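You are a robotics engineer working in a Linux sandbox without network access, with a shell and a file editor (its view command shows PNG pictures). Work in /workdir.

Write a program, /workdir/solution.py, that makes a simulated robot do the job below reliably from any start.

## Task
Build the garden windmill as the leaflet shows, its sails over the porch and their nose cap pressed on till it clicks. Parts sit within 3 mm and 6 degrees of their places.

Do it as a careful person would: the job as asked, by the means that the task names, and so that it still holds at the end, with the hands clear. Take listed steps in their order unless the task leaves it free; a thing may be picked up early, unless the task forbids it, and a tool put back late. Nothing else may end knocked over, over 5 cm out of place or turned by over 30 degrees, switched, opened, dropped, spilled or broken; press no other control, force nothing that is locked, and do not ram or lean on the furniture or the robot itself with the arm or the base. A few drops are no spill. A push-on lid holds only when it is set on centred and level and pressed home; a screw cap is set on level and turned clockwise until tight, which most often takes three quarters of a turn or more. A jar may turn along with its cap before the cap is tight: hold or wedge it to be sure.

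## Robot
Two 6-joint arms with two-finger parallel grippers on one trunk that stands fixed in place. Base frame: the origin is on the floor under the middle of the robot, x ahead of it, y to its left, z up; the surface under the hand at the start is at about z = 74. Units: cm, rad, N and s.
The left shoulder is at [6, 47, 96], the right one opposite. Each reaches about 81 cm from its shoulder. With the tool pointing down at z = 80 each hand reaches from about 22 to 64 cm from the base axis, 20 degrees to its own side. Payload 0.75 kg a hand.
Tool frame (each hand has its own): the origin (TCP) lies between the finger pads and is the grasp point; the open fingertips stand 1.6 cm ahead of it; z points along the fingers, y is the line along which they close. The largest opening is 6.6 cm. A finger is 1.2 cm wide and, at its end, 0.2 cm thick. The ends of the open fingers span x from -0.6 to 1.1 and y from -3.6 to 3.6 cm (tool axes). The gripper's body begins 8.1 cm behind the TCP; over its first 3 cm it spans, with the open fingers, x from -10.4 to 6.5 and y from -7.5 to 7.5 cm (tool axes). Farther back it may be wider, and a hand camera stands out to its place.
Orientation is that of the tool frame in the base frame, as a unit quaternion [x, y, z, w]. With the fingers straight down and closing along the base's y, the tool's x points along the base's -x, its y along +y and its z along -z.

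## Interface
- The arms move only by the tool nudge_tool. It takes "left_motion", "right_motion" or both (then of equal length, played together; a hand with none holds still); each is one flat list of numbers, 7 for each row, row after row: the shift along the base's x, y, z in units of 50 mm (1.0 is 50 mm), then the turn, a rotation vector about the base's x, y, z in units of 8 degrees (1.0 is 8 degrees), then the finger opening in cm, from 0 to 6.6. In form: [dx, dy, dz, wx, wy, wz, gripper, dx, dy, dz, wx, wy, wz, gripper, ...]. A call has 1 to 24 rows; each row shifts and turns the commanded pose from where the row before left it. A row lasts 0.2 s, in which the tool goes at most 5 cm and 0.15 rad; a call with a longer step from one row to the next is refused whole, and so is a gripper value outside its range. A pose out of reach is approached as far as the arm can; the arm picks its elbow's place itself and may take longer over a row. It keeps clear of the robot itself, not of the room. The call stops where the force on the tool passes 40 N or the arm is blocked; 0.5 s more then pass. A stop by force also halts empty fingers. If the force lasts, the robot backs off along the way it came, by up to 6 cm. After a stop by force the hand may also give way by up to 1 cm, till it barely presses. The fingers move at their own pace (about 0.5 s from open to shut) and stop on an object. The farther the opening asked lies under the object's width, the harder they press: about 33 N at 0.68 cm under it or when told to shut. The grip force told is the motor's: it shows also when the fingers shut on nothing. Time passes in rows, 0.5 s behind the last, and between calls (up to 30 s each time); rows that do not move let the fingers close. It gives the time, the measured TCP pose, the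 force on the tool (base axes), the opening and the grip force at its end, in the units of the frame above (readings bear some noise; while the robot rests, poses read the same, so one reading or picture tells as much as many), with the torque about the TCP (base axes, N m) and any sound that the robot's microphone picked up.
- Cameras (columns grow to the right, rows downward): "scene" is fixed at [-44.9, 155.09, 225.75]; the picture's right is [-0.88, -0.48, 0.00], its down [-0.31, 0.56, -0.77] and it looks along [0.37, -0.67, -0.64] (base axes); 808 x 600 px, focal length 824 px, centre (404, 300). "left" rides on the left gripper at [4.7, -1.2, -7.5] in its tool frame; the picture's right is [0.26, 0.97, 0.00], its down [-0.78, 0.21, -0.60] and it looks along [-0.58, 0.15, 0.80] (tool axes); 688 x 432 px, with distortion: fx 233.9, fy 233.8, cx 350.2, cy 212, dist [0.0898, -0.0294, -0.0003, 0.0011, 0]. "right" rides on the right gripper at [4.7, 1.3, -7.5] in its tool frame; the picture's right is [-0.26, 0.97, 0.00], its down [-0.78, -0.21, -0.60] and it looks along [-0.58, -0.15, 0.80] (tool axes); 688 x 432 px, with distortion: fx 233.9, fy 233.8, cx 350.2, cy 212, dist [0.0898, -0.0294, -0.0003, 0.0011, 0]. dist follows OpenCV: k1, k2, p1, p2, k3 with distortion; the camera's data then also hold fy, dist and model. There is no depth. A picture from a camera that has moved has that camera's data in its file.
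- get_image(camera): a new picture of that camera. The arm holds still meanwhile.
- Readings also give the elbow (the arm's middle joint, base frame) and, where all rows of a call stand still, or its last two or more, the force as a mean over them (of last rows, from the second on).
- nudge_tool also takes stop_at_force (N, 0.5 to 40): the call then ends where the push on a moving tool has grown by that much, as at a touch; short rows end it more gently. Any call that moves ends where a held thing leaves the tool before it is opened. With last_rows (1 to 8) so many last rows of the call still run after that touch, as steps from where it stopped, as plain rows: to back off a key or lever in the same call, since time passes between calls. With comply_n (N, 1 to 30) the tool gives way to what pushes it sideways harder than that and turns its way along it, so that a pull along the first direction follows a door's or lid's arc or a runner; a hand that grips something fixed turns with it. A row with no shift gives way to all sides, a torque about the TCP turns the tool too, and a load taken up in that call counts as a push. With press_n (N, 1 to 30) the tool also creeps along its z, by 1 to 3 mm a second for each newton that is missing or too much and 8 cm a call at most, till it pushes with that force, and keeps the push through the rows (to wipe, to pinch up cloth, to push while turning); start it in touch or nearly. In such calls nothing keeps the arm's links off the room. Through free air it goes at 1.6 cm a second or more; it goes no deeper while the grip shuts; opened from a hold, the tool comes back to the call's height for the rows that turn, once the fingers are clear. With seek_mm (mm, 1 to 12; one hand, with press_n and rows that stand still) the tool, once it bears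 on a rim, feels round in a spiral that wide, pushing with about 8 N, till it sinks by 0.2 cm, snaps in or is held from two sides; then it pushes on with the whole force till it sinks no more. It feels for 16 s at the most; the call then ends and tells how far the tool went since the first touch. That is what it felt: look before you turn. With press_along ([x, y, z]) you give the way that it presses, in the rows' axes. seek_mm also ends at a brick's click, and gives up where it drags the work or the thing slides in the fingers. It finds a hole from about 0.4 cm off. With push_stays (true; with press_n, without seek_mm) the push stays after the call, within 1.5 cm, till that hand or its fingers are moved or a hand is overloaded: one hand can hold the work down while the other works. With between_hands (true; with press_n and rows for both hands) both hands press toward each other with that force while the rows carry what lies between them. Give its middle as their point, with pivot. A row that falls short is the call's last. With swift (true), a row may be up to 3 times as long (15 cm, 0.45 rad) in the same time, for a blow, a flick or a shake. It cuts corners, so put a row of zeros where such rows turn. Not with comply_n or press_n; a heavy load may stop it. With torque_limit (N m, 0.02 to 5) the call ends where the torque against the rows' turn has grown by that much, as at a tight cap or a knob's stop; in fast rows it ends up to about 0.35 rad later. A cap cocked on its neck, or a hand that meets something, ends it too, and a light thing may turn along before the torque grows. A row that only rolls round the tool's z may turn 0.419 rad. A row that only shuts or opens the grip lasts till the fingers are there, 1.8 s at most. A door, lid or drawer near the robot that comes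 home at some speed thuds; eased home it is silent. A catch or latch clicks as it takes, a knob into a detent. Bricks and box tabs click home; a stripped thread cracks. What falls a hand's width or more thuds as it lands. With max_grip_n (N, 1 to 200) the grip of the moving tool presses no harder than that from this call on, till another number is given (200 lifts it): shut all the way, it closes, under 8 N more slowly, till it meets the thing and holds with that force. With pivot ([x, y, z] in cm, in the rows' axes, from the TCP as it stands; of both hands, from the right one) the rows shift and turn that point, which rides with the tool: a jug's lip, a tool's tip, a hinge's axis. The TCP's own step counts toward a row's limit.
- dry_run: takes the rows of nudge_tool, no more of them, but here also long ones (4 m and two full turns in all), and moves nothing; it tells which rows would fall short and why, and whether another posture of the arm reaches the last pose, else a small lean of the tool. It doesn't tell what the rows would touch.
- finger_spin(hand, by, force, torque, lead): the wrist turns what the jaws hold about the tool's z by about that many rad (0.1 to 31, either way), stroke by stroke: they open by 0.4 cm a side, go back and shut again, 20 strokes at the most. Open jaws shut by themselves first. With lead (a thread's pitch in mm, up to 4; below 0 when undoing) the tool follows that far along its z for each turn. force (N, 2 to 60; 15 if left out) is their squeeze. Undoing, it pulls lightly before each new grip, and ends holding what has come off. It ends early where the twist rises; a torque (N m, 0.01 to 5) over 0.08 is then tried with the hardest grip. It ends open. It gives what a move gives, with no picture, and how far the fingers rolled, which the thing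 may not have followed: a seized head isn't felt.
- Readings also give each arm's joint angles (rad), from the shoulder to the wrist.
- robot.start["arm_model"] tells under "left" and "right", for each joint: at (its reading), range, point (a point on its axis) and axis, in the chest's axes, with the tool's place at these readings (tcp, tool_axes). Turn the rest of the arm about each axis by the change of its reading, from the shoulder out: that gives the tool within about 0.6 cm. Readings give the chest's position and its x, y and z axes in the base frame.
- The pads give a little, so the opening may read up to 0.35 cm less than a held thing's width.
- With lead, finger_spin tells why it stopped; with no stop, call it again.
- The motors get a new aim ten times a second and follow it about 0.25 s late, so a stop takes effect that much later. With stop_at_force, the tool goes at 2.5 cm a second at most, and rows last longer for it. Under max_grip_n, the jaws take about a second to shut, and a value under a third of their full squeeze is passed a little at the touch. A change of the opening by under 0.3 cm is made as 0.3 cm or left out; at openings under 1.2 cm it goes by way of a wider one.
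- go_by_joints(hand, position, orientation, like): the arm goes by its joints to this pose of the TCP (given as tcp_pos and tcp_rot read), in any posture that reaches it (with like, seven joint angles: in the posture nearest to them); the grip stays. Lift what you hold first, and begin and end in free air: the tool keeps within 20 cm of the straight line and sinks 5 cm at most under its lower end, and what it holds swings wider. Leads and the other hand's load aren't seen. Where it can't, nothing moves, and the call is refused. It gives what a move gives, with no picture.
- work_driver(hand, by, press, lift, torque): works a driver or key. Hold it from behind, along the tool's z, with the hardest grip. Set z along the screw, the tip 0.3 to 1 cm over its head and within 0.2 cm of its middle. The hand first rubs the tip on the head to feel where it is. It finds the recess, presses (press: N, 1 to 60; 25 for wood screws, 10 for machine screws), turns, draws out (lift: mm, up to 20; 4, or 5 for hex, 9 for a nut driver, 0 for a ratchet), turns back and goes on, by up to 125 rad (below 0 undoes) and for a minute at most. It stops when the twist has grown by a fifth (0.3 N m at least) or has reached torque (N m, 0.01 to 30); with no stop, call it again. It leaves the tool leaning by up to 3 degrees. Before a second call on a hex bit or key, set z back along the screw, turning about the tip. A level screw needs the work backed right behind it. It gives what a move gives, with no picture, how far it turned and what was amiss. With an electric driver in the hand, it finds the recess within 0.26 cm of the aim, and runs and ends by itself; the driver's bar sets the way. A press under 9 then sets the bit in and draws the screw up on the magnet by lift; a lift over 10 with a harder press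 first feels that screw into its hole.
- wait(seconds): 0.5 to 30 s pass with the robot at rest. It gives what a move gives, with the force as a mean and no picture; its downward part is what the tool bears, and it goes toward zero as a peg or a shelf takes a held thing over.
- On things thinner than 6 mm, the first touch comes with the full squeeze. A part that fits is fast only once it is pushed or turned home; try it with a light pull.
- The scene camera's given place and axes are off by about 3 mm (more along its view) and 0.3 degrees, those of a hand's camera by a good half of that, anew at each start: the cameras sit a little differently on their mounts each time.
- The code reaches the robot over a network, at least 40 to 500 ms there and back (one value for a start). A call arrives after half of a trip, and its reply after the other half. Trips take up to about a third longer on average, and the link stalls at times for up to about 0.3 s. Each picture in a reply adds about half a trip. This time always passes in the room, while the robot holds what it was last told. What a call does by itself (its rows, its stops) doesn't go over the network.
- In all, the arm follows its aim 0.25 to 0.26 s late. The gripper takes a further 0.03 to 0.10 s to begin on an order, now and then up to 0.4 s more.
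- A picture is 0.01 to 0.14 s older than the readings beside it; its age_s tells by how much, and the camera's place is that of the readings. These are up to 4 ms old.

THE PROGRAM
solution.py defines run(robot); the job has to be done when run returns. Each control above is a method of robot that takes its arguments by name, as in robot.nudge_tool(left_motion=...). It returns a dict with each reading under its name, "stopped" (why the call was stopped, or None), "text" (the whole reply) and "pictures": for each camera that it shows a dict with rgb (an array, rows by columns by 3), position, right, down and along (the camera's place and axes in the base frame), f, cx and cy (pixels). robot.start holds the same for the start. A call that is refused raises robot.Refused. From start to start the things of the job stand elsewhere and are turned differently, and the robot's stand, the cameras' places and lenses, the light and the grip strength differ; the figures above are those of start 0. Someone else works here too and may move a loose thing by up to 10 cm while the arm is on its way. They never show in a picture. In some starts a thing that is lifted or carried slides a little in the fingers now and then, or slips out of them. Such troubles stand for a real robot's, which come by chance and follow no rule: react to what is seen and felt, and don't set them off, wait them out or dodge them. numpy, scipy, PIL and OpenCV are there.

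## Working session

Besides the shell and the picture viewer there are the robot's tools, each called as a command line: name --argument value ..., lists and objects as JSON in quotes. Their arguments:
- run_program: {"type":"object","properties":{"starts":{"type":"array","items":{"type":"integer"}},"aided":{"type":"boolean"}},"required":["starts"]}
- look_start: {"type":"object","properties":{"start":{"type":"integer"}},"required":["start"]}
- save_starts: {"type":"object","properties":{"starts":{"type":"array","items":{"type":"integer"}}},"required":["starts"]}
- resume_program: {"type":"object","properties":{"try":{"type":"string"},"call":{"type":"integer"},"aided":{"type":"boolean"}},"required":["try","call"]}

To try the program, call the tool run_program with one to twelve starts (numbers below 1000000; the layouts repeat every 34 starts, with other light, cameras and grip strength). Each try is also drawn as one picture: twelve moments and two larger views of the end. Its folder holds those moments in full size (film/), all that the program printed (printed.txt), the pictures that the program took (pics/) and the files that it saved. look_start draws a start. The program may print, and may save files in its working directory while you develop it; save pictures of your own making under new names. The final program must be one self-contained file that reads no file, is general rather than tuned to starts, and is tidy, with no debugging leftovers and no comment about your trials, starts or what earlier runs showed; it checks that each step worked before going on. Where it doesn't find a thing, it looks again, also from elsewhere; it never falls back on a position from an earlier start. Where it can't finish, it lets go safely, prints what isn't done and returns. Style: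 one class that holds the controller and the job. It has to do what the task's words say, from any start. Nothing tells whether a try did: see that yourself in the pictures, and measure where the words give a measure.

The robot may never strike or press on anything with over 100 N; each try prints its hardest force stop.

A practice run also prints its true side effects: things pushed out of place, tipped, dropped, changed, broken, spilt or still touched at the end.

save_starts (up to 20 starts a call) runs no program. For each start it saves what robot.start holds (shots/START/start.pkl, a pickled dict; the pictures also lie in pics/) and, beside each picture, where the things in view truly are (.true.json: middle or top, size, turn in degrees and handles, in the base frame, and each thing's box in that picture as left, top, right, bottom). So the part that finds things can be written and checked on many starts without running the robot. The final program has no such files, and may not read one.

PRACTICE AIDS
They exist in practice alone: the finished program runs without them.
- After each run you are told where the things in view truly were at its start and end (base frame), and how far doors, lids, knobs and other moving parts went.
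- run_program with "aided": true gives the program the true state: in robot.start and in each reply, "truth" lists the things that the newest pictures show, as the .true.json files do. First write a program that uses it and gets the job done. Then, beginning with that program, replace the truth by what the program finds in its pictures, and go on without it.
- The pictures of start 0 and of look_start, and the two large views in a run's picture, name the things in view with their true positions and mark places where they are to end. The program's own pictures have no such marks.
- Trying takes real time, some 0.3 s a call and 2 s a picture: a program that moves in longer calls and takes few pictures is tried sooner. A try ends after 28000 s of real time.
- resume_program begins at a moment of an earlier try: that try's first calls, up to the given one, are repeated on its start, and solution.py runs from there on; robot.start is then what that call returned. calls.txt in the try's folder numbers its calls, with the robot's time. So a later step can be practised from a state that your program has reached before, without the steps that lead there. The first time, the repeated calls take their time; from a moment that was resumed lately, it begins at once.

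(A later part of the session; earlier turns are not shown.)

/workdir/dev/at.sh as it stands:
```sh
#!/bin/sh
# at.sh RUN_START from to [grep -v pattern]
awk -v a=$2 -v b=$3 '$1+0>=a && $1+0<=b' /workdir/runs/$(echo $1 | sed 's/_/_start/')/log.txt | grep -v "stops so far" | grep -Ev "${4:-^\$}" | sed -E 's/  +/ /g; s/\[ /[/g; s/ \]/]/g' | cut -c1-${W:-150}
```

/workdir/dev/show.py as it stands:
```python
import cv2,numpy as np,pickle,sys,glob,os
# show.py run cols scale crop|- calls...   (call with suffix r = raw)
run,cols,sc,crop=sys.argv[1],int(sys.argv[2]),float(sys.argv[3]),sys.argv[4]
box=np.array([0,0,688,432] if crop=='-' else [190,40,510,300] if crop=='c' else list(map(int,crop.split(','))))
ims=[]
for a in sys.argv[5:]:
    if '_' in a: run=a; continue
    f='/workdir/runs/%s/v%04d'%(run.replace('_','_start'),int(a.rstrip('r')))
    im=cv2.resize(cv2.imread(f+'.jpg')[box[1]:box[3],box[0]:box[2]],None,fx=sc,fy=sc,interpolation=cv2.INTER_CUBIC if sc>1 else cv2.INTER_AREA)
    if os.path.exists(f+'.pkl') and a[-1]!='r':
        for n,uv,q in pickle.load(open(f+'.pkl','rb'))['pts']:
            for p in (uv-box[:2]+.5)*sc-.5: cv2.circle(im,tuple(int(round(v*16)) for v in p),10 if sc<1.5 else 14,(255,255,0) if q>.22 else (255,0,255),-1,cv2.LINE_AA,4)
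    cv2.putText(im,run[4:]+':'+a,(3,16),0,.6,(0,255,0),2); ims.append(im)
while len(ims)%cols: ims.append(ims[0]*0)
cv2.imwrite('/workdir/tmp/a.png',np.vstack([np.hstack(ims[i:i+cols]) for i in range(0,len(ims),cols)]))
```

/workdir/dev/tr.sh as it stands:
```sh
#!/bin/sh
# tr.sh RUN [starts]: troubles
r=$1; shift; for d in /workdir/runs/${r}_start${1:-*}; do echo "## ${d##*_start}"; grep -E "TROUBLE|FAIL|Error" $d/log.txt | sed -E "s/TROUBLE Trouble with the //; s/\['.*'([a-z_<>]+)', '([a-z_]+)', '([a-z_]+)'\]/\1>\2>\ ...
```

run_program --starts '[106,107,108,109,110,111,112,113,114,115,117,121]'

```text
start 106: the program ran to its end; ended at 1404 s after 1034 calls; force stops 0; side effects: none; picture: runs/046_start106/film.png
truly, at the start (base frame, cm): windmill foot middle [59.8, -7.4, 77.6], turned 88.0 degrees; porch middle [35.1, 0.2, 75.9], turned 92.0 degrees; stage deck middle [55.8, 14.4, 75.6], turned -103.0 degrees; white railing middle [31.5, 22.7, 76.6], turned -86.0 degrees; white railing middle [32.0, 15.7, 76.6], turned -86.0 degrees; white railing middle [34.9, 22.9, 76.6], turned -86.0 degrees; white railing middle [35.4, 15.9, 76.6], turned -86.0 degrees; white railing middle [38.3, 23.2, 76.6], turned -86.0 degrees; white railing middle [38.8, 16.2, 76.6], turned -86.0 degrees; white railing middle [41.7, 23.4, 76.6], turned -86.0 degrees; white railing middle [42.2, 16.4, 76.6], turned -86.0 degrees; large thatched storey middle [64.4, 32.1, 76.9], turned -13.0 degrees; medium thatched storey middle [44.4, 34.5, 76.8], turned -49.0 degrees; small thatched storey middle [35.6, 47.2, 76.7], turned -157.0 degrees; green cap floor middle [32.9, -18.5, 75.3], turned -101.0 degrees; windshaft middle [30.7, -41.4, 80.0], turned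 -106.0 degrees
truly, at the end (base frame, cm): windmill foot middle [33.2, -0.6, 77.6], turned 19.0 degrees; stage deck middle [33.2, -0.6, 81.4], turned -161.0 degrees; white railing middle [29.9, -7.5, 82.2], turned 154.0 degrees; white railing middle [25.9, -3.1, 82.2], turned -71.0 degrees; white railing middle [26.3, 2.8, 82.2], turned 65.0 degrees; white railing middle [30.7, 6.6, 82.2], turned -161.0 degrees; white railing middle [36.6, 6.3, 82.2], turned -26.0 degrees; white railing middle [40.5, 1.9, 82.2], turned -71.0 degrees; white railing middle [40.2, -3.9, 82.2], turned 64.0 degrees; white railing middle [35.8, -7.8, 82.2], turned -161.0 degrees; large thatched storey middle [33.3, -0.6, 84.5], turned -71.0 degrees; medium thatched storey middle [33.3, -0.6, 88.8], turned 18.0 degrees; small thatched storey middle [33.3, -0.6, 92.9], turned 18.0 degrees; green cap floor middle [33.3, -0.6, 95.5], turned 18.0 degrees; cap roof middle [33.3, -0.6, 98.0], turned 18.0 degrees; cream sail pair middle [35.0, -5.6, 96.8], turned 19.0 degrees
The windmill is built and its nose cap has clicked.

start 107: the program ran to its end; ended at 1405 s after 1069 calls; force stops 0; side effects: none; picture: runs/046_start107/film.png
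truly, at the start (base frame, cm): windmill foot middle [53.1, 3.6, 77.6], turned -103.0 degrees; porch middle [33.9, 33.1, 75.9], turned -146.0 degrees; stage deck middle [52.4, 28.1, 75.6], turned 16.0 degrees; white railing middle [30.3, 24.8, 76.6], turned -86.0 degrees; white railing middle [30.9, 17.8, 76.6], turned -86.0 degrees; white railing middle [33.7, 25.0, 76.6], turned -86.0 degrees; white railing middle [34.3, 18.0, 76.6], turned -86.0 degrees; white railing middle [37.1, 25.3, 76.6], turned -86.0 degrees; white railing middle [37.7, 18.3, 76.6], turned -86.0 degrees; white railing middle [40.5, 25.5, 76.6], turned -86.0 degrees; white railing middle [41.0, 18.6, 76.6], turned -86.0 degrees; large thatched storey middle [42.2, 45.1, 76.9], turned 3.0 degrees; medium thatched storey middle [26.2, 49.5, 76.8], turned -59.0 degrees; small thatched storey middle [23.7, 33.8, 76.7], turned -98.0 degrees; green cap floor middle [37.7, -2.7, 75.3], turned -171.0 degrees; windshaft middle [41.9, -42.1, 80.0], turned -102.0 degrees
truly, at the end (base frame, cm): windmill foot middle [36.5, 4.7, 77.6], turned 0.0 degrees; stage deck middle [36.5, 4.7, 81.4], turned -1.0 degrees; white railing middle [41.8, -0.8, 82.2], turned 44.0 degrees; white railing middle [44.2, 4.6, 82.2], turned 89.0 degrees; white railing middle [42.1, 10.1, 82.2], turned -45.0 degrees; white railing middle [36.6, 12.5, 82.2], turned -1.0 degrees; white railing middle [31.1, 10.2, 82.2], turned -136.0 degrees; white railing middle [28.8, 4.8, 82.2], turned -91.0 degrees; white railing middle [31.0, -0.6, 82.2], turned -46.0 degrees; large thatched storey middle [36.5, 4.7, 84.5], turned 179.0 degrees; medium thatched storey middle [36.5, 4.7, 88.8], turned 89.0 degrees; small thatched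 storey middle [36.6, 4.7, 92.9], turned 89.0 degrees; green cap floor middle [36.6, 4.8, 95.5], turned -1.0 degrees; cap roof middle [36.6, 4.8, 98.0], turned -1.0 degrees; cream sail pair middle [36.6, -0.5, 96.8], turned -1.0 degrees; red sail pair middle [36.5, -1.7, 96.8], turned -87.0 degrees
The windmill is built and its nose cap has clicked.

start 108: the program ran to its end; ended at 1736 s after 1209 calls; force stops 0; side effects: none; picture: runs/046_start108/film.png
truly, at the start (base frame, cm): windmill foot middle [56.7, -9.3, 77.6], turned -164.0 degrees; porch middle [45.4, 2.5, 75.9], turned -23.0 degrees; stage deck middle [63.2, 12.7, 75.6], turned -112.0 degrees; white railing middle [41.0, 18.7, 76.6], turned -109.0 degrees; white railing middle [38.7, 12.1, 76.6], turned -109.0 degrees; white railing middle [44.2, 17.6, 76.6], turned -109.0 degrees; white railing middle [42.0, 11.0, 76.6], turned -109.0 degrees; white railing middle [47.4, 16.5, 76.6], turned -109.0 degrees; white railing middle [45.2, 9.9, 76.6], turned -109.0 degrees; white railing middle [50.7, 15.4, 76.6], turned -109.0 degrees; white railing middle [48.4, 8.8, 76.6], turned -109.0 degrees; large thatched storey middle [71.8, 28.8, 76.9], turned -2.0 degrees; medium thatched storey middle [60.1, 32.6, 76.8], turned -176.0 degrees; small thatched storey middle [47.3, 31.8, 76.7], turned 95.0 degrees; green cap floor middle [34.0, -20.1, 75.3], turned -67.0 degrees; windshaft middle [31.2, -43.7, 80.0], turned -95.0 degrees
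truly, at the end (base frame, cm): windmill foot middle [36.5, -13.1, 77.6], turned -80.0 degrees; stage deck middle [36.5, -13.2, 81.4], turned -170.0 degrees; white railing middle [30.2, -8.8, 82.2], turned -125.0 degrees; white railing middle [35.2, -5.8, 82.2], turned 10.0 degrees; white railing middle [40.9, -6.9, 82.2], turned -35.0 degrees; white railing middle [44.0, -11.8, 82.2], turned -80.0 degrees; white railing middle [42.8, -17.6, 82.2], turned -125.0 degrees; white railing middle [32.1, -19.5, 82.2], turned 145.0 degrees; white railing middle [28.9, -14.5, 82.2], turned -80.0 degrees; large thatched storey middle [36.5, -13.2, 84.5], turned -80.0 degrees; medium thatched storey middle [36.5, -13.2, 88.8], turned -170.0 degrees; small thatched storey middle [36.5, -13.2, 92.9], turned 101.0 degrees; green cap floor middle [36.7, -13.2, 95.5], turned -79.0 degrees; windshaft middle [34.2, -13.7, 96.8], turned -79.0 degrees; cap roof middle [36.6, -13.1, 98.0], turned -79.0 degrees; cream sail pair middle [31.5, -14.2, 96.8], turned 101.0 degrees
The windmill is built and its nose cap has clicked.

start 109: the program ran to its end; ended at 1031 s after 573 calls; force stops 0; side effects: none; picture: runs/046_start109/film.png
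truly, at the start (base frame, cm): windmill foot middle [48.5, 3.7, 77.6], turned -75.0 degrees; porch middle [24.2, 0.1, 75.9], turned 155.0 degrees; stage deck middle [46.7, 28.3, 75.6], turned -4.0 degrees; white railing middle [23.5, 31.2, 76.6], turned -96.0 degrees; white railing middle [22.8, 24.2, 76.6], turned -96.0 degrees; white railing middle [26.9, 30.8, 76.6], turned -96.0 degrees; white railing middle [26.2, 23.8, 76.6], turned -96.0 degrees; white railing middle [30.3, 30.4, 76.6], turned -96.0 degrees; white railing middle [29.5, 23.4, 76.6], turned -96.0 degrees; white railing middle [33.7, 30.0, 76.6], turned -96.0 degrees; white railing middle [32.9, 23.1, 76.6], turned -96.0 degrees; large thatched storey middle [58.3, 53.3, 76.9], turned -148.0 degrees; medium thatched storey middle [41.4, 44.1, 76.8], turned -83.0 degrees; small thatched storey middle [29.7, 48.0, 76.7], turned 121.0 degrees; green cap floor middle [33.7, -6.3, 75.3], turned -136.0 degrees; windshaft middle [34.1, -40.0, 80.0], turned -113.0 degrees
truly, at the end (base frame, cm): windmill foot middle [34.1, 8.6, 77.6], turned -58.0 degrees; stage deck middle [33.4, 8.2, 82.4], turned -150.0 degrees; white railing middle [23.5, 31.2, 76.6], turned -96.0 degrees; white railing middle [22.8, 24.2, 76.6], turned -96.0 degrees; white railing middle [26.9, 30.8, 76.6], turned -96.0 degrees; white railing middle [26.2, 23.8, 76.6], turned -96.0 degrees; white railing middle [30.3, 30.4, 76.6], turned -96.0 degrees; white railing middle [29.5, 23.4, 76.6], turned -96.0 degrees; white railing middle [33.7, 30.0, 76.6], turned -96.0 degrees; white railing middle [32.9, 23.1, 76.6], turned -96.0 degrees; large thatched storey middle [58.3, 53.3, 76.9], turned -148.0 degrees; medium thatched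 storey middle [41.4, 44.1, 76.8], turned -83.0 degrees; small thatched storey middle [29.7, 48.0, 76.7], turned 121.0 degrees; green cap floor middle [59.8, -42.3, 75.3], turned -99.0 degrees; windshaft middle [34.1, -40.0, 80.0], turned -113.0 degrees; cream sail pair middle [45.1, -33.4, 74.6], turned -76.0 degrees
Not done: deck, railing 1, railing 2, railing 3, railing 4, railing 5, railing 6, railing 7, railing 8, large, medium, small, floor, shaft, roof, cream, red, nose, finial.

start 110: the program ran to its end; ended at 1278 s after 1119 calls; force stops 0; side effects: none; picture: runs/046_start110/film.png
truly, at the start (base frame, cm): windmill foot middle [57.2, 3.2, 77.6], turned -19.0 degrees; porch middle [42.4, 11.9, 75.9], turned -48.0 degrees; stage deck middle [55.2, 25.7, 75.6], turned -92.0 degrees; white railing middle [33.2, 27.2, 76.6], turned -90.0 degrees; white railing middle [33.3, 20.2, 76.6], turned -90.0 degrees; white railing middle [36.6, 27.3, 76.6], turned -90.0 degrees; white railing middle [36.7, 20.3, 76.6], turned -90.0 degrees; white railing middle [40.0, 27.3, 76.6], turned -90.0 degrees; white railing middle [40.1, 20.3, 76.6], turned -90.0 degrees; white railing middle [43.4, 27.3, 76.6], turned -90.0 degrees; white railing middle [43.5, 20.3, 76.6], turned -90.0 degrees; large thatched storey middle [59.7, 41.4, 76.9], turned 89.0 degrees; medium thatched storey middle [72.0, 31.0, 76.8], turned -66.0 degrees; small thatched storey middle [43.6, 43.8, 76.7], turned -119.0 degrees; green cap floor middle [38.3, -6.6, 75.3], turned 89.0 degrees; windshaft middle [39.0, -40.2, 80.0], turned -116.0 degrees
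truly, at the end (base frame, cm): windmill foot middle [39.8, 4.8, 77.6], turned 0.0 degrees; porch middle [39.9, -0.9, 77.3], turned 0.0 degrees; stage deck middle [39.8, 4.8, 81.4], turned -180.0 degrees; white railing middle [39.8, -2.9, 82.2], turned -180.0 degrees; white railing middle [45.3, -0.6, 82.2], turned 45.0 degrees; white railing middle [47.5, 4.9, 82.2], turned 90.0 degrees; white railing middle [45.2, 10.3, 82.2], turned 136.0 degrees; white railing middle [39.7, 12.5, 82.2], turned -180.0 degrees; white railing middle [34.3, 10.2, 82.2], turned 45.0 degrees; white railing middle [32.1, 4.8, 82.2], turned 90.0 degrees; white railing middle [34.4, -0.6, 82.2], turned 136.0 degrees; large thatched storey middle [39.8, 4.8, 84.5], turned 1.0 degrees; medium thatched storey middle [39.9, 4.8, 88.8], turned -89.0 degrees; small thatched storey middle [39.9, 4.7, 92.9], turned 1.0 degrees; green cap floor middle [39.9, 4.8, 95.5], turned 1.0 degrees; cap roof middle [39.9, 4.8, 98.0], turned 0.0 degrees
The windmill is built and its nose cap has clicked.

start 111: the program ran to its end; ended at 1382 s after 1204 calls; force stops 0; side effects: none; picture: runs/046_start111/film.png
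truly, at the start (base frame, cm): windmill foot middle [42.4, 3.2, 77.6], turned -158.0 degrees; porch middle [36.1, -28.7, 75.9], turned -169.0 degrees; stage deck middle [45.5, 23.1, 75.6], turned -76.0 degrees; white railing middle [23.4, 21.3, 76.6], turned -83.0 degrees; white railing middle [24.2, 14.3, 76.6], turned -83.0 degrees; white railing middle [26.8, 21.7, 76.6], turned -83.0 degrees; white railing middle [27.6, 14.7, 76.6], turned -83.0 degrees; white railing middle [30.2, 22.1, 76.6], turned -83.0 degrees; white railing middle [31.0, 15.1, 76.6], turned -83.0 degrees; white railing middle [33.5, 22.5, 76.6], turned -83.0 degrees; white railing middle [34.3, 15.5, 76.6], turned -83.0 degrees; large thatched storey middle [28.3, 50.9, 76.9], turned -70.0 degrees; medium thatched storey middle [45.1, 44.8, 76.8], turned -112.0 degrees; small thatched storey middle [29.2, 34.7, 76.7], turned 59.0 degrees; green cap floor middle [65.6, -22.1, 75.3], turned -137.0 degrees; windshaft middle [41.0, -37.1, 80.0], turned -89.0 degrees
truly, at the end (base frame, cm): windmill foot middle [33.7, -1.0, 77.6], turned 14.0 degrees; stage deck middle [33.7, -1.0, 81.4], turned 15.0 degrees; white railing middle [29.9, -7.7, 82.2], turned 150.0 degrees; white railing middle [26.3, -3.1, 82.2], turned -75.0 degrees; white railing middle [27.0, 2.8, 82.2], turned 60.0 degrees; white railing middle [31.7, 6.4, 82.2], turned -165.0 degrees; white railing middle [37.5, 5.6, 82.2], turned -30.0 degrees; white railing middle [41.1, 1.0, 82.2], turned 105.0 degrees; white railing middle [40.4, -4.9, 82.2], turned -120.0 degrees; white railing middle [35.7, -8.5, 82.2], turned 15.0 degrees; large thatched storey middle [33.8, -1.0, 84.5], turned 105.0 degrees; medium thatched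 storey middle [33.8, -1.0, 88.8], turned -75.0 degrees; small thatched storey middle [33.8, -1.0, 92.9], turned 105.0 degrees; green cap floor middle [33.8, -0.9, 95.5], turned 14.0 degrees; cap roof middle [33.8, -1.0, 98.0], turned 13.0 degrees; cream sail pair middle [35.0, -6.1, 96.8], turned 15.0 degrees
The windmill is built and its nose cap has clicked.

start 112: the program ran to its end; ended at 1890 s after 1044 calls; force stops 0; side effects: none; picture: runs/046_start112/film.png
truly, at the start (base frame, cm): windmill foot middle [43.0, -12.4, 77.6], turned -101.0 degrees; porch middle [25.8, -15.0, 75.9], turned 57.0 degrees; stage deck middle [56.2, 8.1, 75.6], turned 139.0 degrees; white railing middle [27.8, 13.7, 76.6], turned -101.0 degrees; white railing middle [26.4, 6.8, 76.6], turned -101.0 degrees; white railing middle [31.1, 13.0, 76.6], turned -101.0 degrees; white railing middle [29.8, 6.2, 76.6], turned -101.0 degrees; white railing middle [34.5, 12.4, 76.6], turned -101.0 degrees; white railing middle [33.1, 5.5, 76.6], turned -101.0 degrees; white railing middle [37.8, 11.7, 76.6], turned -101.0 degrees; white railing middle [36.4, 4.8, 76.6], turned -101.0 degrees; large thatched storey middle [67.9, 31.4, 76.9], turned 116.0 degrees; medium thatched storey middle [50.9, 34.6, 76.8], turned -161.0 degrees; small thatched storey middle [33.1, 23.0, 76.7], turned -90.0 degrees; green cap floor middle [28.6, -5.8, 75.3], turned 170.0 degrees; windshaft middle [23.8, -54.1, 80.0], turned -117.0 degrees
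truly, at the end (base frame, cm): windmill foot middle [38.8, -10.5, 77.6], turned -82.0 degrees; stage deck middle [38.8, -10.5, 81.4], turned 97.0 degrees; white railing middle [32.7, -5.7, 82.2], turned 52.0 degrees; white railing middle [37.8, -2.8, 82.2], turned -174.0 degrees; white railing middle [43.5, -4.4, 82.2], turned 142.0 degrees; white railing middle [46.4, -9.5, 82.2], turned -83.0 degrees; white railing middle [44.8, -15.2, 82.2], turned -128.0 degrees; white railing middle [34.0, -16.5, 82.2], turned 142.0 degrees; white railing middle [31.2, -11.4, 82.2], turned -83.0 degrees; large thatched storey middle [38.7, -10.4, 84.5], turned 7.0 degrees; medium thatched storey middle [38.7, -10.4, 88.8], turned -173.0 degrees; small thatched storey middle [38.7, -10.4, 92.9], turned 98.0 degrees; green cap floor middle [38.8, -10.4, 95.5], turned -82.0 degrees; cap roof middle [38.7, -10.4, 98.0], turned -81.0 degrees; cream sail pair middle [33.6, -11.2, 96.8], turned 98.0 degrees; red sail pair middle [32.4, -11.4, 96.8], turned -171.0 degrees
The windmill is built and its nose cap has clicked.

start 113: the program ran to its end; ended at 1375 s after 1063 calls; force stops 0; side effects: none; picture: runs/046_start113/film.png
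truly, at the start (base frame, cm): windmill foot middle [50.7, -17.3, 77.6], turned -102.0 degrees; porch middle [29.5, -16.1, 75.9], turned 151.0 degrees; stage deck middle [64.1, 12.4, 75.6], turned -97.0 degrees; white railing middle [34.1, 10.1, 76.6], turned -105.0 degrees; white railing middle [32.3, 3.3, 76.6], turned -105.0 degrees; white railing middle [37.3, 9.2, 76.6], turned -105.0 degrees; white railing middle [35.5, 2.4, 76.6], turned -105.0 degrees; white railing middle [40.6, 8.3, 76.6], turned -105.0 degrees; white railing middle [38.8, 1.6, 76.6], turned -105.0 degrees; white railing middle [43.9, 7.4, 76.6], turned -105.0 degrees; white railing middle [42.1, 0.7, 76.6], turned -105.0 degrees; large thatched storey middle [63.8, 33.6, 76.9], turned 125.0 degrees; medium thatched storey middle [49.9, 19.6, 76.8], turned -105.0 degrees; small thatched storey middle [46.8, 32.0, 76.7], turned -165.0 degrees; green cap floor middle [28.9, -39.3, 75.3], turned -101.0 degrees; windshaft middle [30.6, -53.5, 80.0], turned -77.0 degrees
truly, at the end (base frame, cm): windmill foot middle [36.4, -13.6, 77.6], turned -120.0 degrees; porch middle [31.4, -10.7, 77.3], turned -120.0 degrees; stage deck middle [36.4, -13.6, 81.4], turned -121.0 degrees; white railing middle [34.5, -6.2, 82.2], turned -166.0 degrees; white railing middle [40.3, -7.0, 82.2], turned 149.0 degrees; white railing middle [43.8, -11.7, 82.2], turned -76.0 degrees; white railing middle [43.0, -17.6, 82.2], turned -121.0 degrees; white railing middle [38.3, -21.1, 82.2], turned 14.0 degrees; white railing middle [32.4, -20.2, 82.2], turned -31.0 degrees; white railing middle [28.9, -15.5, 82.2], turned -76.0 degrees; white railing middle [29.8, -9.6, 82.2], turned 59.0 degrees; large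 thatched storey middle [36.4, -13.6, 84.5], turned 150.0 degrees; medium thatched storey middle [36.4, -13.6, 88.8], turned -30.0 degrees; small thatched storey middle [36.4, -13.6, 92.9], turned -120.0 degrees; green cap floor middle [36.5, -13.7, 95.5], turned -120.0 degrees; cap roof middle [36.5, -13.6, 98.0], turned -121.0 degrees
The windmill is built and its nose cap has clicked.

start 114: the program ran to its end; ended at 1647 s after 1113 calls; force stops 0; side effects: none; picture: runs/046_start114/film.png
truly, at the start (base frame, cm): windmill foot middle [56.5, -0.1, 77.6], turned 109.0 degrees; porch middle [45.6, -4.5, 75.9], turned 62.0 degrees; stage deck middle [48.3, 23.7, 75.6], turned -71.0 degrees; white railing middle [24.6, 22.4, 76.6], turned -81.0 degrees; white railing middle [25.7, 15.5, 76.6], turned -81.0 degrees; white railing middle [28.0, 22.9, 76.6], turned -81.0 degrees; white railing middle [29.0, 16.0, 76.6], turned -81.0 degrees; white railing middle [31.3, 23.4, 76.6], turned -81.0 degrees; white railing middle [32.4, 16.5, 76.6], turned -81.0 degrees; white railing middle [34.7, 24.0, 76.6], turned -81.0 degrees; white railing middle [35.8, 17.0, 76.6], turned -81.0 degrees; large thatched storey middle [57.9, 45.8, 76.9], turned 68.0 degrees; medium thatched storey middle [32.4, 37.8, 76.8], turned 46.0 degrees; small thatched storey middle [28.8, 1.5, 76.7], turned -12.0 degrees; green cap floor middle [38.2, -14.3, 75.3], turned 157.0 degrees; windshaft middle [42.7, -36.0, 80.0], turned -79.0 degrees
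truly, at the end (base frame, cm): windmill foot middle [32.8, 2.1, 77.6], turned 20.0 degrees; stage deck middle [32.8, 2.1, 81.4], turned 21.0 degrees; white railing middle [29.7, -4.9, 82.2], turned 156.0 degrees; white railing middle [25.6, -0.6, 82.2], turned -69.0 degrees; white railing middle [25.8, 5.2, 82.2], turned 66.0 degrees; white railing middle [30.0, 9.3, 82.2], turned -159.0 degrees; white railing middle [35.9, 9.2, 82.2], turned -24.0 degrees; white railing middle [40.0, 4.9, 82.2], turned -69.0 degrees; white railing middle [39.8, -1.1, 82.2], turned 66.0 degrees; white railing middle [35.6, -5.1, 82.2], turned 21.0 degrees; large thatched storey middle [32.8, 2.1, 84.5], turned 21.0 degrees; medium thatched storey middle [32.8, 2.1, 88.8], turned 111.0 degrees; small thatched storey middle [32.8, 2.1, 92.9], turned -70.0 degrees; green cap floor middle [32.8, 2.2, 95.5], turned 19.0 degrees; cap roof middle [32.8, 2.1, 98.0], turned 18.0 degrees; cream sail pair middle [34.5, -2.8, 96.8], turned -162.0 degrees
The windmill is built and its nose cap has clicked.

start 115: the program ran to its end; ended at 1323 s after 1096 calls; force stops 0; side effects: none; picture: runs/046_start115/film.png
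truly, at the start (base frame, cm): windmill foot middle [50.5, -4.9, 77.6], turned 153.0 degrees; porch middle [29.6, -26.4, 75.9], turned 71.0 degrees; stage deck middle [55.1, 16.8, 75.6], turned -1.0 degrees; white railing middle [29.8, 21.7, 76.6], turned -74.0 degrees; white railing middle [31.8, 15.0, 76.6], turned -74.0 degrees; white railing middle [33.1, 22.6, 76.6], turned -74.0 degrees; white railing middle [35.1, 15.9, 76.6], turned -74.0 degrees; white railing middle [36.4, 23.6, 76.6], turned -74.0 degrees; white railing middle [38.3, 16.9, 76.6], turned -74.0 degrees; white railing middle [39.6, 24.5, 76.6], turned -74.0 degrees; white railing middle [41.6, 17.8, 76.6], turned -74.0 degrees; large thatched storey middle [72.5, 36.4, 76.9], turned -167.0 degrees; medium thatched storey middle [56.6, 36.0, 76.8], turned -86.0 degrees; small thatched storey middle [38.6, 40.1, 76.7], turned 67.0 degrees; green cap floor middle [32.9, -8.5, 75.3], turned -166.0 degrees; windshaft middle [29.4, -39.3, 80.0], turned -97.0 degrees
truly, at the end (base frame, cm): windmill foot middle [30.8, -0.2, 77.6], turned 21.0 degrees; stage deck middle [30.9, -0.2, 81.4], turned -69.0 degrees; white railing middle [27.7, -7.3, 82.2], turned 156.0 degrees; white railing middle [23.7, -3.0, 82.2], turned -69.0 degrees; white railing middle [23.8, 3.0, 82.2], turned 66.0 degrees; white railing middle [28.1, 7.0, 82.2], turned -159.0 degrees; white railing middle [34.1, 6.8, 82.2], turned -24.0 degrees; white railing middle [38.0, 2.6, 82.2], turned -69.0 degrees; white railing middle [37.9, -3.4, 82.2], turned 66.0 degrees; white railing middle [33.6, -7.4, 82.2], turned -159.0 degrees; large thatched storey middle [30.9, -0.2, 84.5], turned -159.0 degrees; medium thatched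 storey middle [30.9, -0.2, 88.8], turned -159.0 degrees; small thatched storey middle [30.9, -0.3, 92.9], turned 111.0 degrees; green cap floor middle [30.9, -0.2, 95.5], turned 21.0 degrees; cap roof middle [30.9, -0.3, 98.0], turned 21.0 degrees; cream sail pair middle [32.8, -5.2, 96.8], turned 22.0 degrees
The windmill is built and its nose cap has clicked.

start 117: the program ran to its end; ended at 1311 s after 1089 calls; force stops 0; side effects: none; picture: runs/046_start117/film.png
truly, at the start (base frame, cm): windmill foot middle [55.6, -3.9, 77.6], turned 12.0 degrees; porch middle [41.1, -10.2, 75.9], turned -160.0 degrees; stage deck middle [55.9, 19.5, 75.6], turned 173.0 degrees; white railing middle [34.0, 26.7, 76.6], turned -133.0 degrees; white railing middle [29.2, 21.6, 76.6], turned -133.0 degrees; white railing middle [36.5, 24.4, 76.6], turned -133.0 degrees; white railing middle [31.7, 19.3, 76.6], turned -133.0 degrees; white railing middle [39.0, 22.1, 76.6], turned -133.0 degrees; white railing middle [34.2, 17.0, 76.6], turned -133.0 degrees; white railing middle [41.5, 19.7, 76.6], turned -133.0 degrees; white railing middle [36.7, 14.6, 76.6], turned -133.0 degrees; large thatched storey middle [61.7, 38.3, 76.9], turned -172.0 degrees; medium thatched storey middle [47.3, 51.1, 76.8], turned 42.0 degrees; small thatched storey middle [31.8, 46.6, 76.7], turned 27.0 degrees; green cap floor middle [30.7, 0.9, 75.3], turned 24.0 degrees; windshaft middle [30.8, -38.6, 80.0], turned -87.0 degrees
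truly, at the end (base frame, cm): windmill foot middle [39.5, 2.2, 77.6], turned 0.0 degrees; stage deck middle [39.5, 2.2, 81.4], turned 91.0 degrees; white railing middle [34.1, -3.3, 82.2], turned -44.0 degrees; white railing middle [31.8, 2.1, 82.2], turned 90.0 degrees; white railing middle [34.0, 7.6, 82.2], turned 46.0 degrees; white railing middle [39.4, 9.9, 82.2], turned -179.0 degrees; white railing middle [44.8, 7.7, 82.2], turned -44.0 degrees; white railing middle [47.2, 2.3, 82.2], turned 91.0 degrees; white railing middle [45.0, -3.2, 82.2], turned -133.0 degrees; white railing middle [39.6, -5.5, 82.2], turned 1.0 degrees; large thatched storey middle [39.5, 2.2, 84.5], turned 91.0 degrees; medium thatched storey middle [39.6, 2.2, 88.8], turned -179.0 degrees; small thatched storey middle [39.6, 2.2, 92.9], turned 91.0 degrees; green cap floor middle [39.6, 2.3, 95.5], turned 0.0 degrees; cap roof middle [39.6, 2.2, 98.0], turned -1.0 degrees; cream sail pair middle [39.6, -3.0, 96.8], turned 0.0 degrees
The windmill is built and its nose cap has clicked.

start 121: the program ran to its end; ended at 1167 s after 932 calls; force stops 0; side effects: mill nose is still touched; picture: runs/046_start121/film.png
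truly, at the start (base frame, cm): windmill foot middle [43.0, 8.5, 77.6], turned 62.0 degrees; porch middle [37.6, 26.8, 75.9], turned 110.0 degrees; stage deck middle [49.5, 31.0, 75.6], turned -76.0 degrees; white railing middle [22.1, 29.8, 76.6], turned -78.0 degrees; white railing middle [23.6, 23.0, 76.6], turned -78.0 degrees; white railing middle [25.5, 30.5, 76.6], turned -78.0 degrees; white railing middle [26.9, 23.7, 76.6], turned -78.0 degrees; white railing middle [28.8, 31.2, 76.6], turned -78.0 degrees; white railing middle [30.2, 24.4, 76.6], turned -78.0 degrees; white railing middle [32.1, 32.0, 76.6], turned -78.0 degrees; white railing middle [33.6, 25.1, 76.6], turned -78.0 degrees; large thatched storey middle [52.5, 48.6, 76.9], turned 57.0 degrees; medium thatched storey middle [35.3, 50.7, 76.8], turned 164.0 degrees; small thatched storey middle [22.7, 48.8, 76.7], turned -30.0 degrees; green cap floor middle [57.0, -33.5, 75.3], turned 88.0 degrees; windshaft middle [40.2, -26.9, 80.0], turned -100.0 degrees
truly, at the end (base frame, cm): windmill foot middle [33.6, 9.0, 77.6], turned -54.0 degrees; stage deck middle [33.5, 9.0, 81.4], turned 36.0 degrees; white railing middle [25.9, 10.2, 82.2], turned -99.0 degrees; white railing middle [29.0, 15.3, 82.2], turned 36.0 degrees; white railing middle [34.8, 16.6, 82.2], turned -9.0 degrees; white railing middle [39.8, 13.4, 82.2], turned -54.0 degrees; white railing middle [41.2, 7.8, 82.2], turned 80.0 degrees; white railing middle [38.0, 2.8, 82.2], turned -144.0 degrees; white railing middle [32.3, 1.4, 82.2], turned 171.0 degrees; white railing middle [27.3, 4.6, 82.2], turned -54.0 degrees; large thatched storey middle [33.5, 9.0, 84.5], turned -144.0 degrees; medium thatched storey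 middle [33.5, 9.1, 88.8], turned 35.0 degrees; small thatched storey middle [33.5, 9.1, 92.9], turned -145.0 degrees; green cap floor middle [33.5, 9.2, 95.5], turned -55.0 degrees; windshaft middle [31.5, 7.8, 96.8], turned 124.0 degrees; cap roof middle [33.5, 9.2, 98.0], turned -56.0 degrees
Not done: nose, finial.
```

```bash
cd /workdir && df -h . | tail -1 && du -sh runs/* | sort -k2 | awk '{print $1,$2}' | tr '\n' ' ' | cut -c1-3000; echo
```

```text
/dev/vda        252G   74G  8.1G  91% /
22M runs/003_start0 17M runs/004_start0 92M runs/005_start0 6.8M runs/006_start0 6.5M runs/006_start1 9.5M runs/007_start3 138M runs/008_start0 27M runs/010_start0 75M runs/011_start0 15M runs/012_start0 6.4M runs/013_start1 6.4M runs/014_start1 24M runs/015_start0 24M runs/015_start1 24M runs/015_start10 24M runs/015_start11 24M runs/015_start2 24M runs/015_start3 24M runs/015_start4 24M runs/015_start5 24M runs/015_start6 23M runs/015_start7 25M runs/015_start8 24M runs/015_start9 24M runs/016_start12 24M runs/016_start13 23M runs/016_start14 25M runs/016_start15 25M runs/016_start16 23M runs/016_start17 24M runs/016_start18 24M runs/016_start19 24M runs/016_start20 24M runs/016_start21 24M runs/016_start22 23M runs/017_start23 24M runs/017_start24 24M runs/017_start25 23M runs/017_start26 23M runs/017_start27 23M runs/017_start28 24M runs/017_start29 24M runs/017_start30 24M runs/017_start31 24M runs/017_start32 23M runs/017_start33 6.2M runs/018_start1 6.5M runs/019_start1 6.7M runs/019_start2 6.3M runs/019_start4 8.2M runs/020_start1 8.3M runs/021_start1 6.5M runs/022_start1 6.5M runs/023_start1 16M runs/024_start28 26M runs/025_start28 49M runs/026_start20 46M runs/026_start28 52M runs/026_start9 80M runs/027_start28 57M runs/027_start33 33M runs/027_start7 6.0M runs/028_start28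 82M runs/029_start28 82M runs/029_start33 87M runs/029_start7 46M runs/030_start33 91M runs/031_start7 336M runs/032_start33 25M runs/033_start33 28M runs/034_start14 29M runs/034_start16 28M runs/034_start19 28M runs/034_start23 28M runs/034_start25 28M runs/034_start7 281M runs/035_start14 49M runs/035_start16 92M runs/035_start19 49M runs/035_start23 49M runs/035_start25 49M runs/035_start7 499M runs/036_start36 63M runs/036_start37 530M runs/036_start38 447M runs/036_start39 61M runs/036_start40 435M runs/036_start41 725M runs/036_start42 593M runs/036_start43 473M runs/036_start44 475M runs/036_start45 721M runs/036_start46 559M runs/036_start47 652M runs/037_start48 738M runs/037_start49 683M runs/037_start50 710M runs/037_start51 759M runs/037_start52 435M runs/037_start53 819M runs/037_start54 685M runs/037_start55 677M runs/037_start56 711M runs/037_start57 779M runs/037_start58 694M runs/037_start59 851M runs/038_start102 714M runs/038_start60 723M runs/038_start61 673M runs/038_start62 713M runs/038_start63 922M runs/038_start64 703M runs/038_start65 714M runs/038_start66 143M runs/038_start67 679M runs/038_start69 690M runs/038_start70 714M runs/038_start71 5.4M runs/039_start67 651M runs/040_start101 751M runs/040_start72 686M runs/040_start73 759M runs/040_start74 666M runs/040_start75 746M runs/040_start76 693M runs/040_start77 699M runs/040_start78 696M runs/040_start79 672M runs/040_start80 679M runs/040_start81 703M runs/040_start98 281M runs/041_start82 707M runs/041_start83 742M runs/041_start84 652M runs/041_start85 198M runs/041_start86 797M runs/041_start87 662M runs/041_start88 653M runs/041_start89 670M runs/041_start90 702M runs/041_start91
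```

```bash
cd /workdir && dev/tr.sh 046 109 | tail -60
```

```text
## 109
166 deck: the move was cut short (stopped (left hand): the held thing left the tool; the commanded pose is now the measured one). edge_to>set_aim>check_move
208 deck: the deck is nowhere to be seen. [] 244 281 317 353 389 426 461 497 533 571
```

```bash
cd /workdir && for r in runs/036_* runs/037_* runs/038_* runs/040_* runs/041_* runs/032_* runs/035_*; do rm -rf $r/pics $r/film; find $r -maxdepth 1 \( -name 'v*.pkl' -o -name 'v*.jpg' -o -name 'state*.pkl' \) -delete; done; df -h . | tail -1; du -sh runs; ls runs/046_start109 | head -20; du -sh runs/046_start109/*/ 
```

```text
/dev/vda        252G   36G   46G  44% /
34G	runs
calls.txt
edge.txt
film
film.png
log.txt
pics
printed.txt
push.txt
solution.py
state0035.pkl
state0108.pkl
state0136.pkl
state0573.pkl
v0003.jpg
v0006.jpg
v0008.jpg
v0010.jpg
v0012.jpg
v0014.jpg
v0016.jpg
3.2M	runs/046_start109/film/
87M	runs/046_start109/pics/
```

```bash
cd /workdir && W=260 dev/at.sh 046_109 120 250 | cut -c1-260 | head -120
```

```text
122 look left foo:57 nos:68 por:55
126 look left foo:51 por:56
126 hover [0. 0. 0.75] [0.04 0.05 0.74 -0. -0. 0.] [-0.01 -0. -0.]
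127 lower [-0.01 0.07 0.36 0. 0. 0.] [0. 0. -0.]
128 lower [0.05 -0.01 0.13 0. 0. -0.] [0. 0. -0.]
129 lower [0.05 -0.01 0.13 0. 0. -0.] [0. 0. -0.]
130 lower [0.05 -0.01 0.12 -0. -0. -0.] [0. 0. -0.]
131 look left foo:53 por:56
136 look left foo:44 fin:58 rac:14 cre:52 por:78
136 left porch True [0.06 -0. 0.05 0. -0. 0.01]
136 ===== deck cpu 55
136 plan deck to foot skew 0.00 left 0.05 3.00 -0.00
139 look left med:73 dec:54
143 look left dec:53 med:76
143 at grip [0.04 -0.02 -0.03 -0. -0. 0.]
146 look left med:72 dec:50
146 held 2.94 [-0.04 -0.01 0. -0. 0. -0.]
148 look left rac:60 rai7:40 rai5:48 cre:77 dec:51
150 look right foo:41 por:49 dec:61
151 look left rac:59 rai7:41 rai5:47 cre:76 dec:50
155 upset deck 0.30 [0.01 -0.02 -0.52 -0. 0. 0.] 111.12
155 look right foo:44 por:8 dec:62
156 look left rac:49 rai5:46 rai7:39 rai3:37 cre:72 fin:46 dec:51
156 hover [0. 0. 1.65] [0.08 0.04 1.16 -0. -0. 0.] [-0.04 -0.02 -0.02]
159 look right foo:46 por:26 dec:63
160 look left rac:55 rai5:44 rai7:43 rai3:43 cre:73 fin:39 dec:51
160 hover [0. 0. 1.65] [0.03 0.08 1.63 0. -0. 0.] [-0.04 -0.02 -0.02]
163 look right foo:45 por:22 dec:62
164 look left rac:54 rai5:45 rai7:41 rai3:44 cre:72 fin:31 dec:50
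164 hover [0. 0. 1.65] [-0.01 0.07 1.41 0. 0. 0.] [-0.07 -0.02 -0.03]
166 NOTE stopped (left hand): the held thing left the tool; the commanded pose is now the measured one
166 TROUBLE Trouble with the deck: the move was cut short (stopped (left hand): the held thing left the tool; the commanded pose is now the measured one). ['advance', '<genexpr>', 'carry', 'deliver', 'insert', 'hover', 'poise', 'edge', 'edge_to', 'set_aim', 'c
174 look left cre:61 roo:45 dec:3
177 look left red:34 rac:61 med:71 rai1:56 rai2:50 rai3:48 cre:67 dec:7
177 review deck -2
183 cand white [30.71 7.42] -90.00 0.05 0.09 1.00
183 cand white [33.98 5.43] -3.70 0.04 0.08 1.00
183 cand white [30.54 7.19] -89.79 0.05 0.09 1.00
183 cand white [2.67 9.16] -25.51 0.04 0.01 1.00
208 TROUBLE Trouble with the deck: the deck is nowhere to be seen. []
211 look left rac:45 cre:53 rai1:46 rai3:27 nos:64 red:33 rai2:24 dec:5
213 look left rac:35 med:62 rai3:47 rai5:52 rai2:43 rai4:25 rai6:30 rai8:30 rai7:35 dec:4
213 review deck -2
220 cand white [31.03 5.94] 77.85 0.08 0.10 1.00
220 cand white [30.36 9.26] -150.73 0.14 0.10 1.00
220 cand white [30.26 8.99] -140.21 0.14 0.11 1.00
220 cand white [31.35 5.99] -78.60 0.06 0.08 1.00
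244 cand white [33.61 4.96] -34.45 0.02 0.07 1.00
244 cand white [34.17 5.68] -62.22 0.01 0.12 1.00
244 TROUBLE Trouble with the deck: the deck is nowhere to be seen. []
247 look left red:55 roo:49 dec:4
250 look left rac:39 rai7:39 rai5:48 rai3:58 rai8:44 med:64 rai6:29 red:40 dec:5
250 review deck -2
```

```bash
cd /workdir/dev && python show.py 046_109 3 0.9 - 150 155 156 163 164 174 177 183 186 && ls ../runs/046_start109 | grep jpg | sed -n 55,90p | tr '\n' ' '
```

```text
v0174.jpg v0177.jpg v0179.jpg v0181.jpg v0183.jpg v0186.jpg v0188.jpg v0190.jpg v0192.jpg v0194.jpg v0196.jpg v0198.jpg v0200.jpg v0202.jpg v0204.jpg v0206.jpg v0208.jpg v0211.jpg v0213.jpg v0215.jpg v0218.jpg v0220.jpg v0222.jpg v0224.jpg v0226.jpg v0228.jpg v0230.jpg v0232.jpg v0234.jpg v0236.jpg v0238.jpg v0240.jpg v0242.jpg v0244.jpg v0247.jpg v0250.jpg 
```

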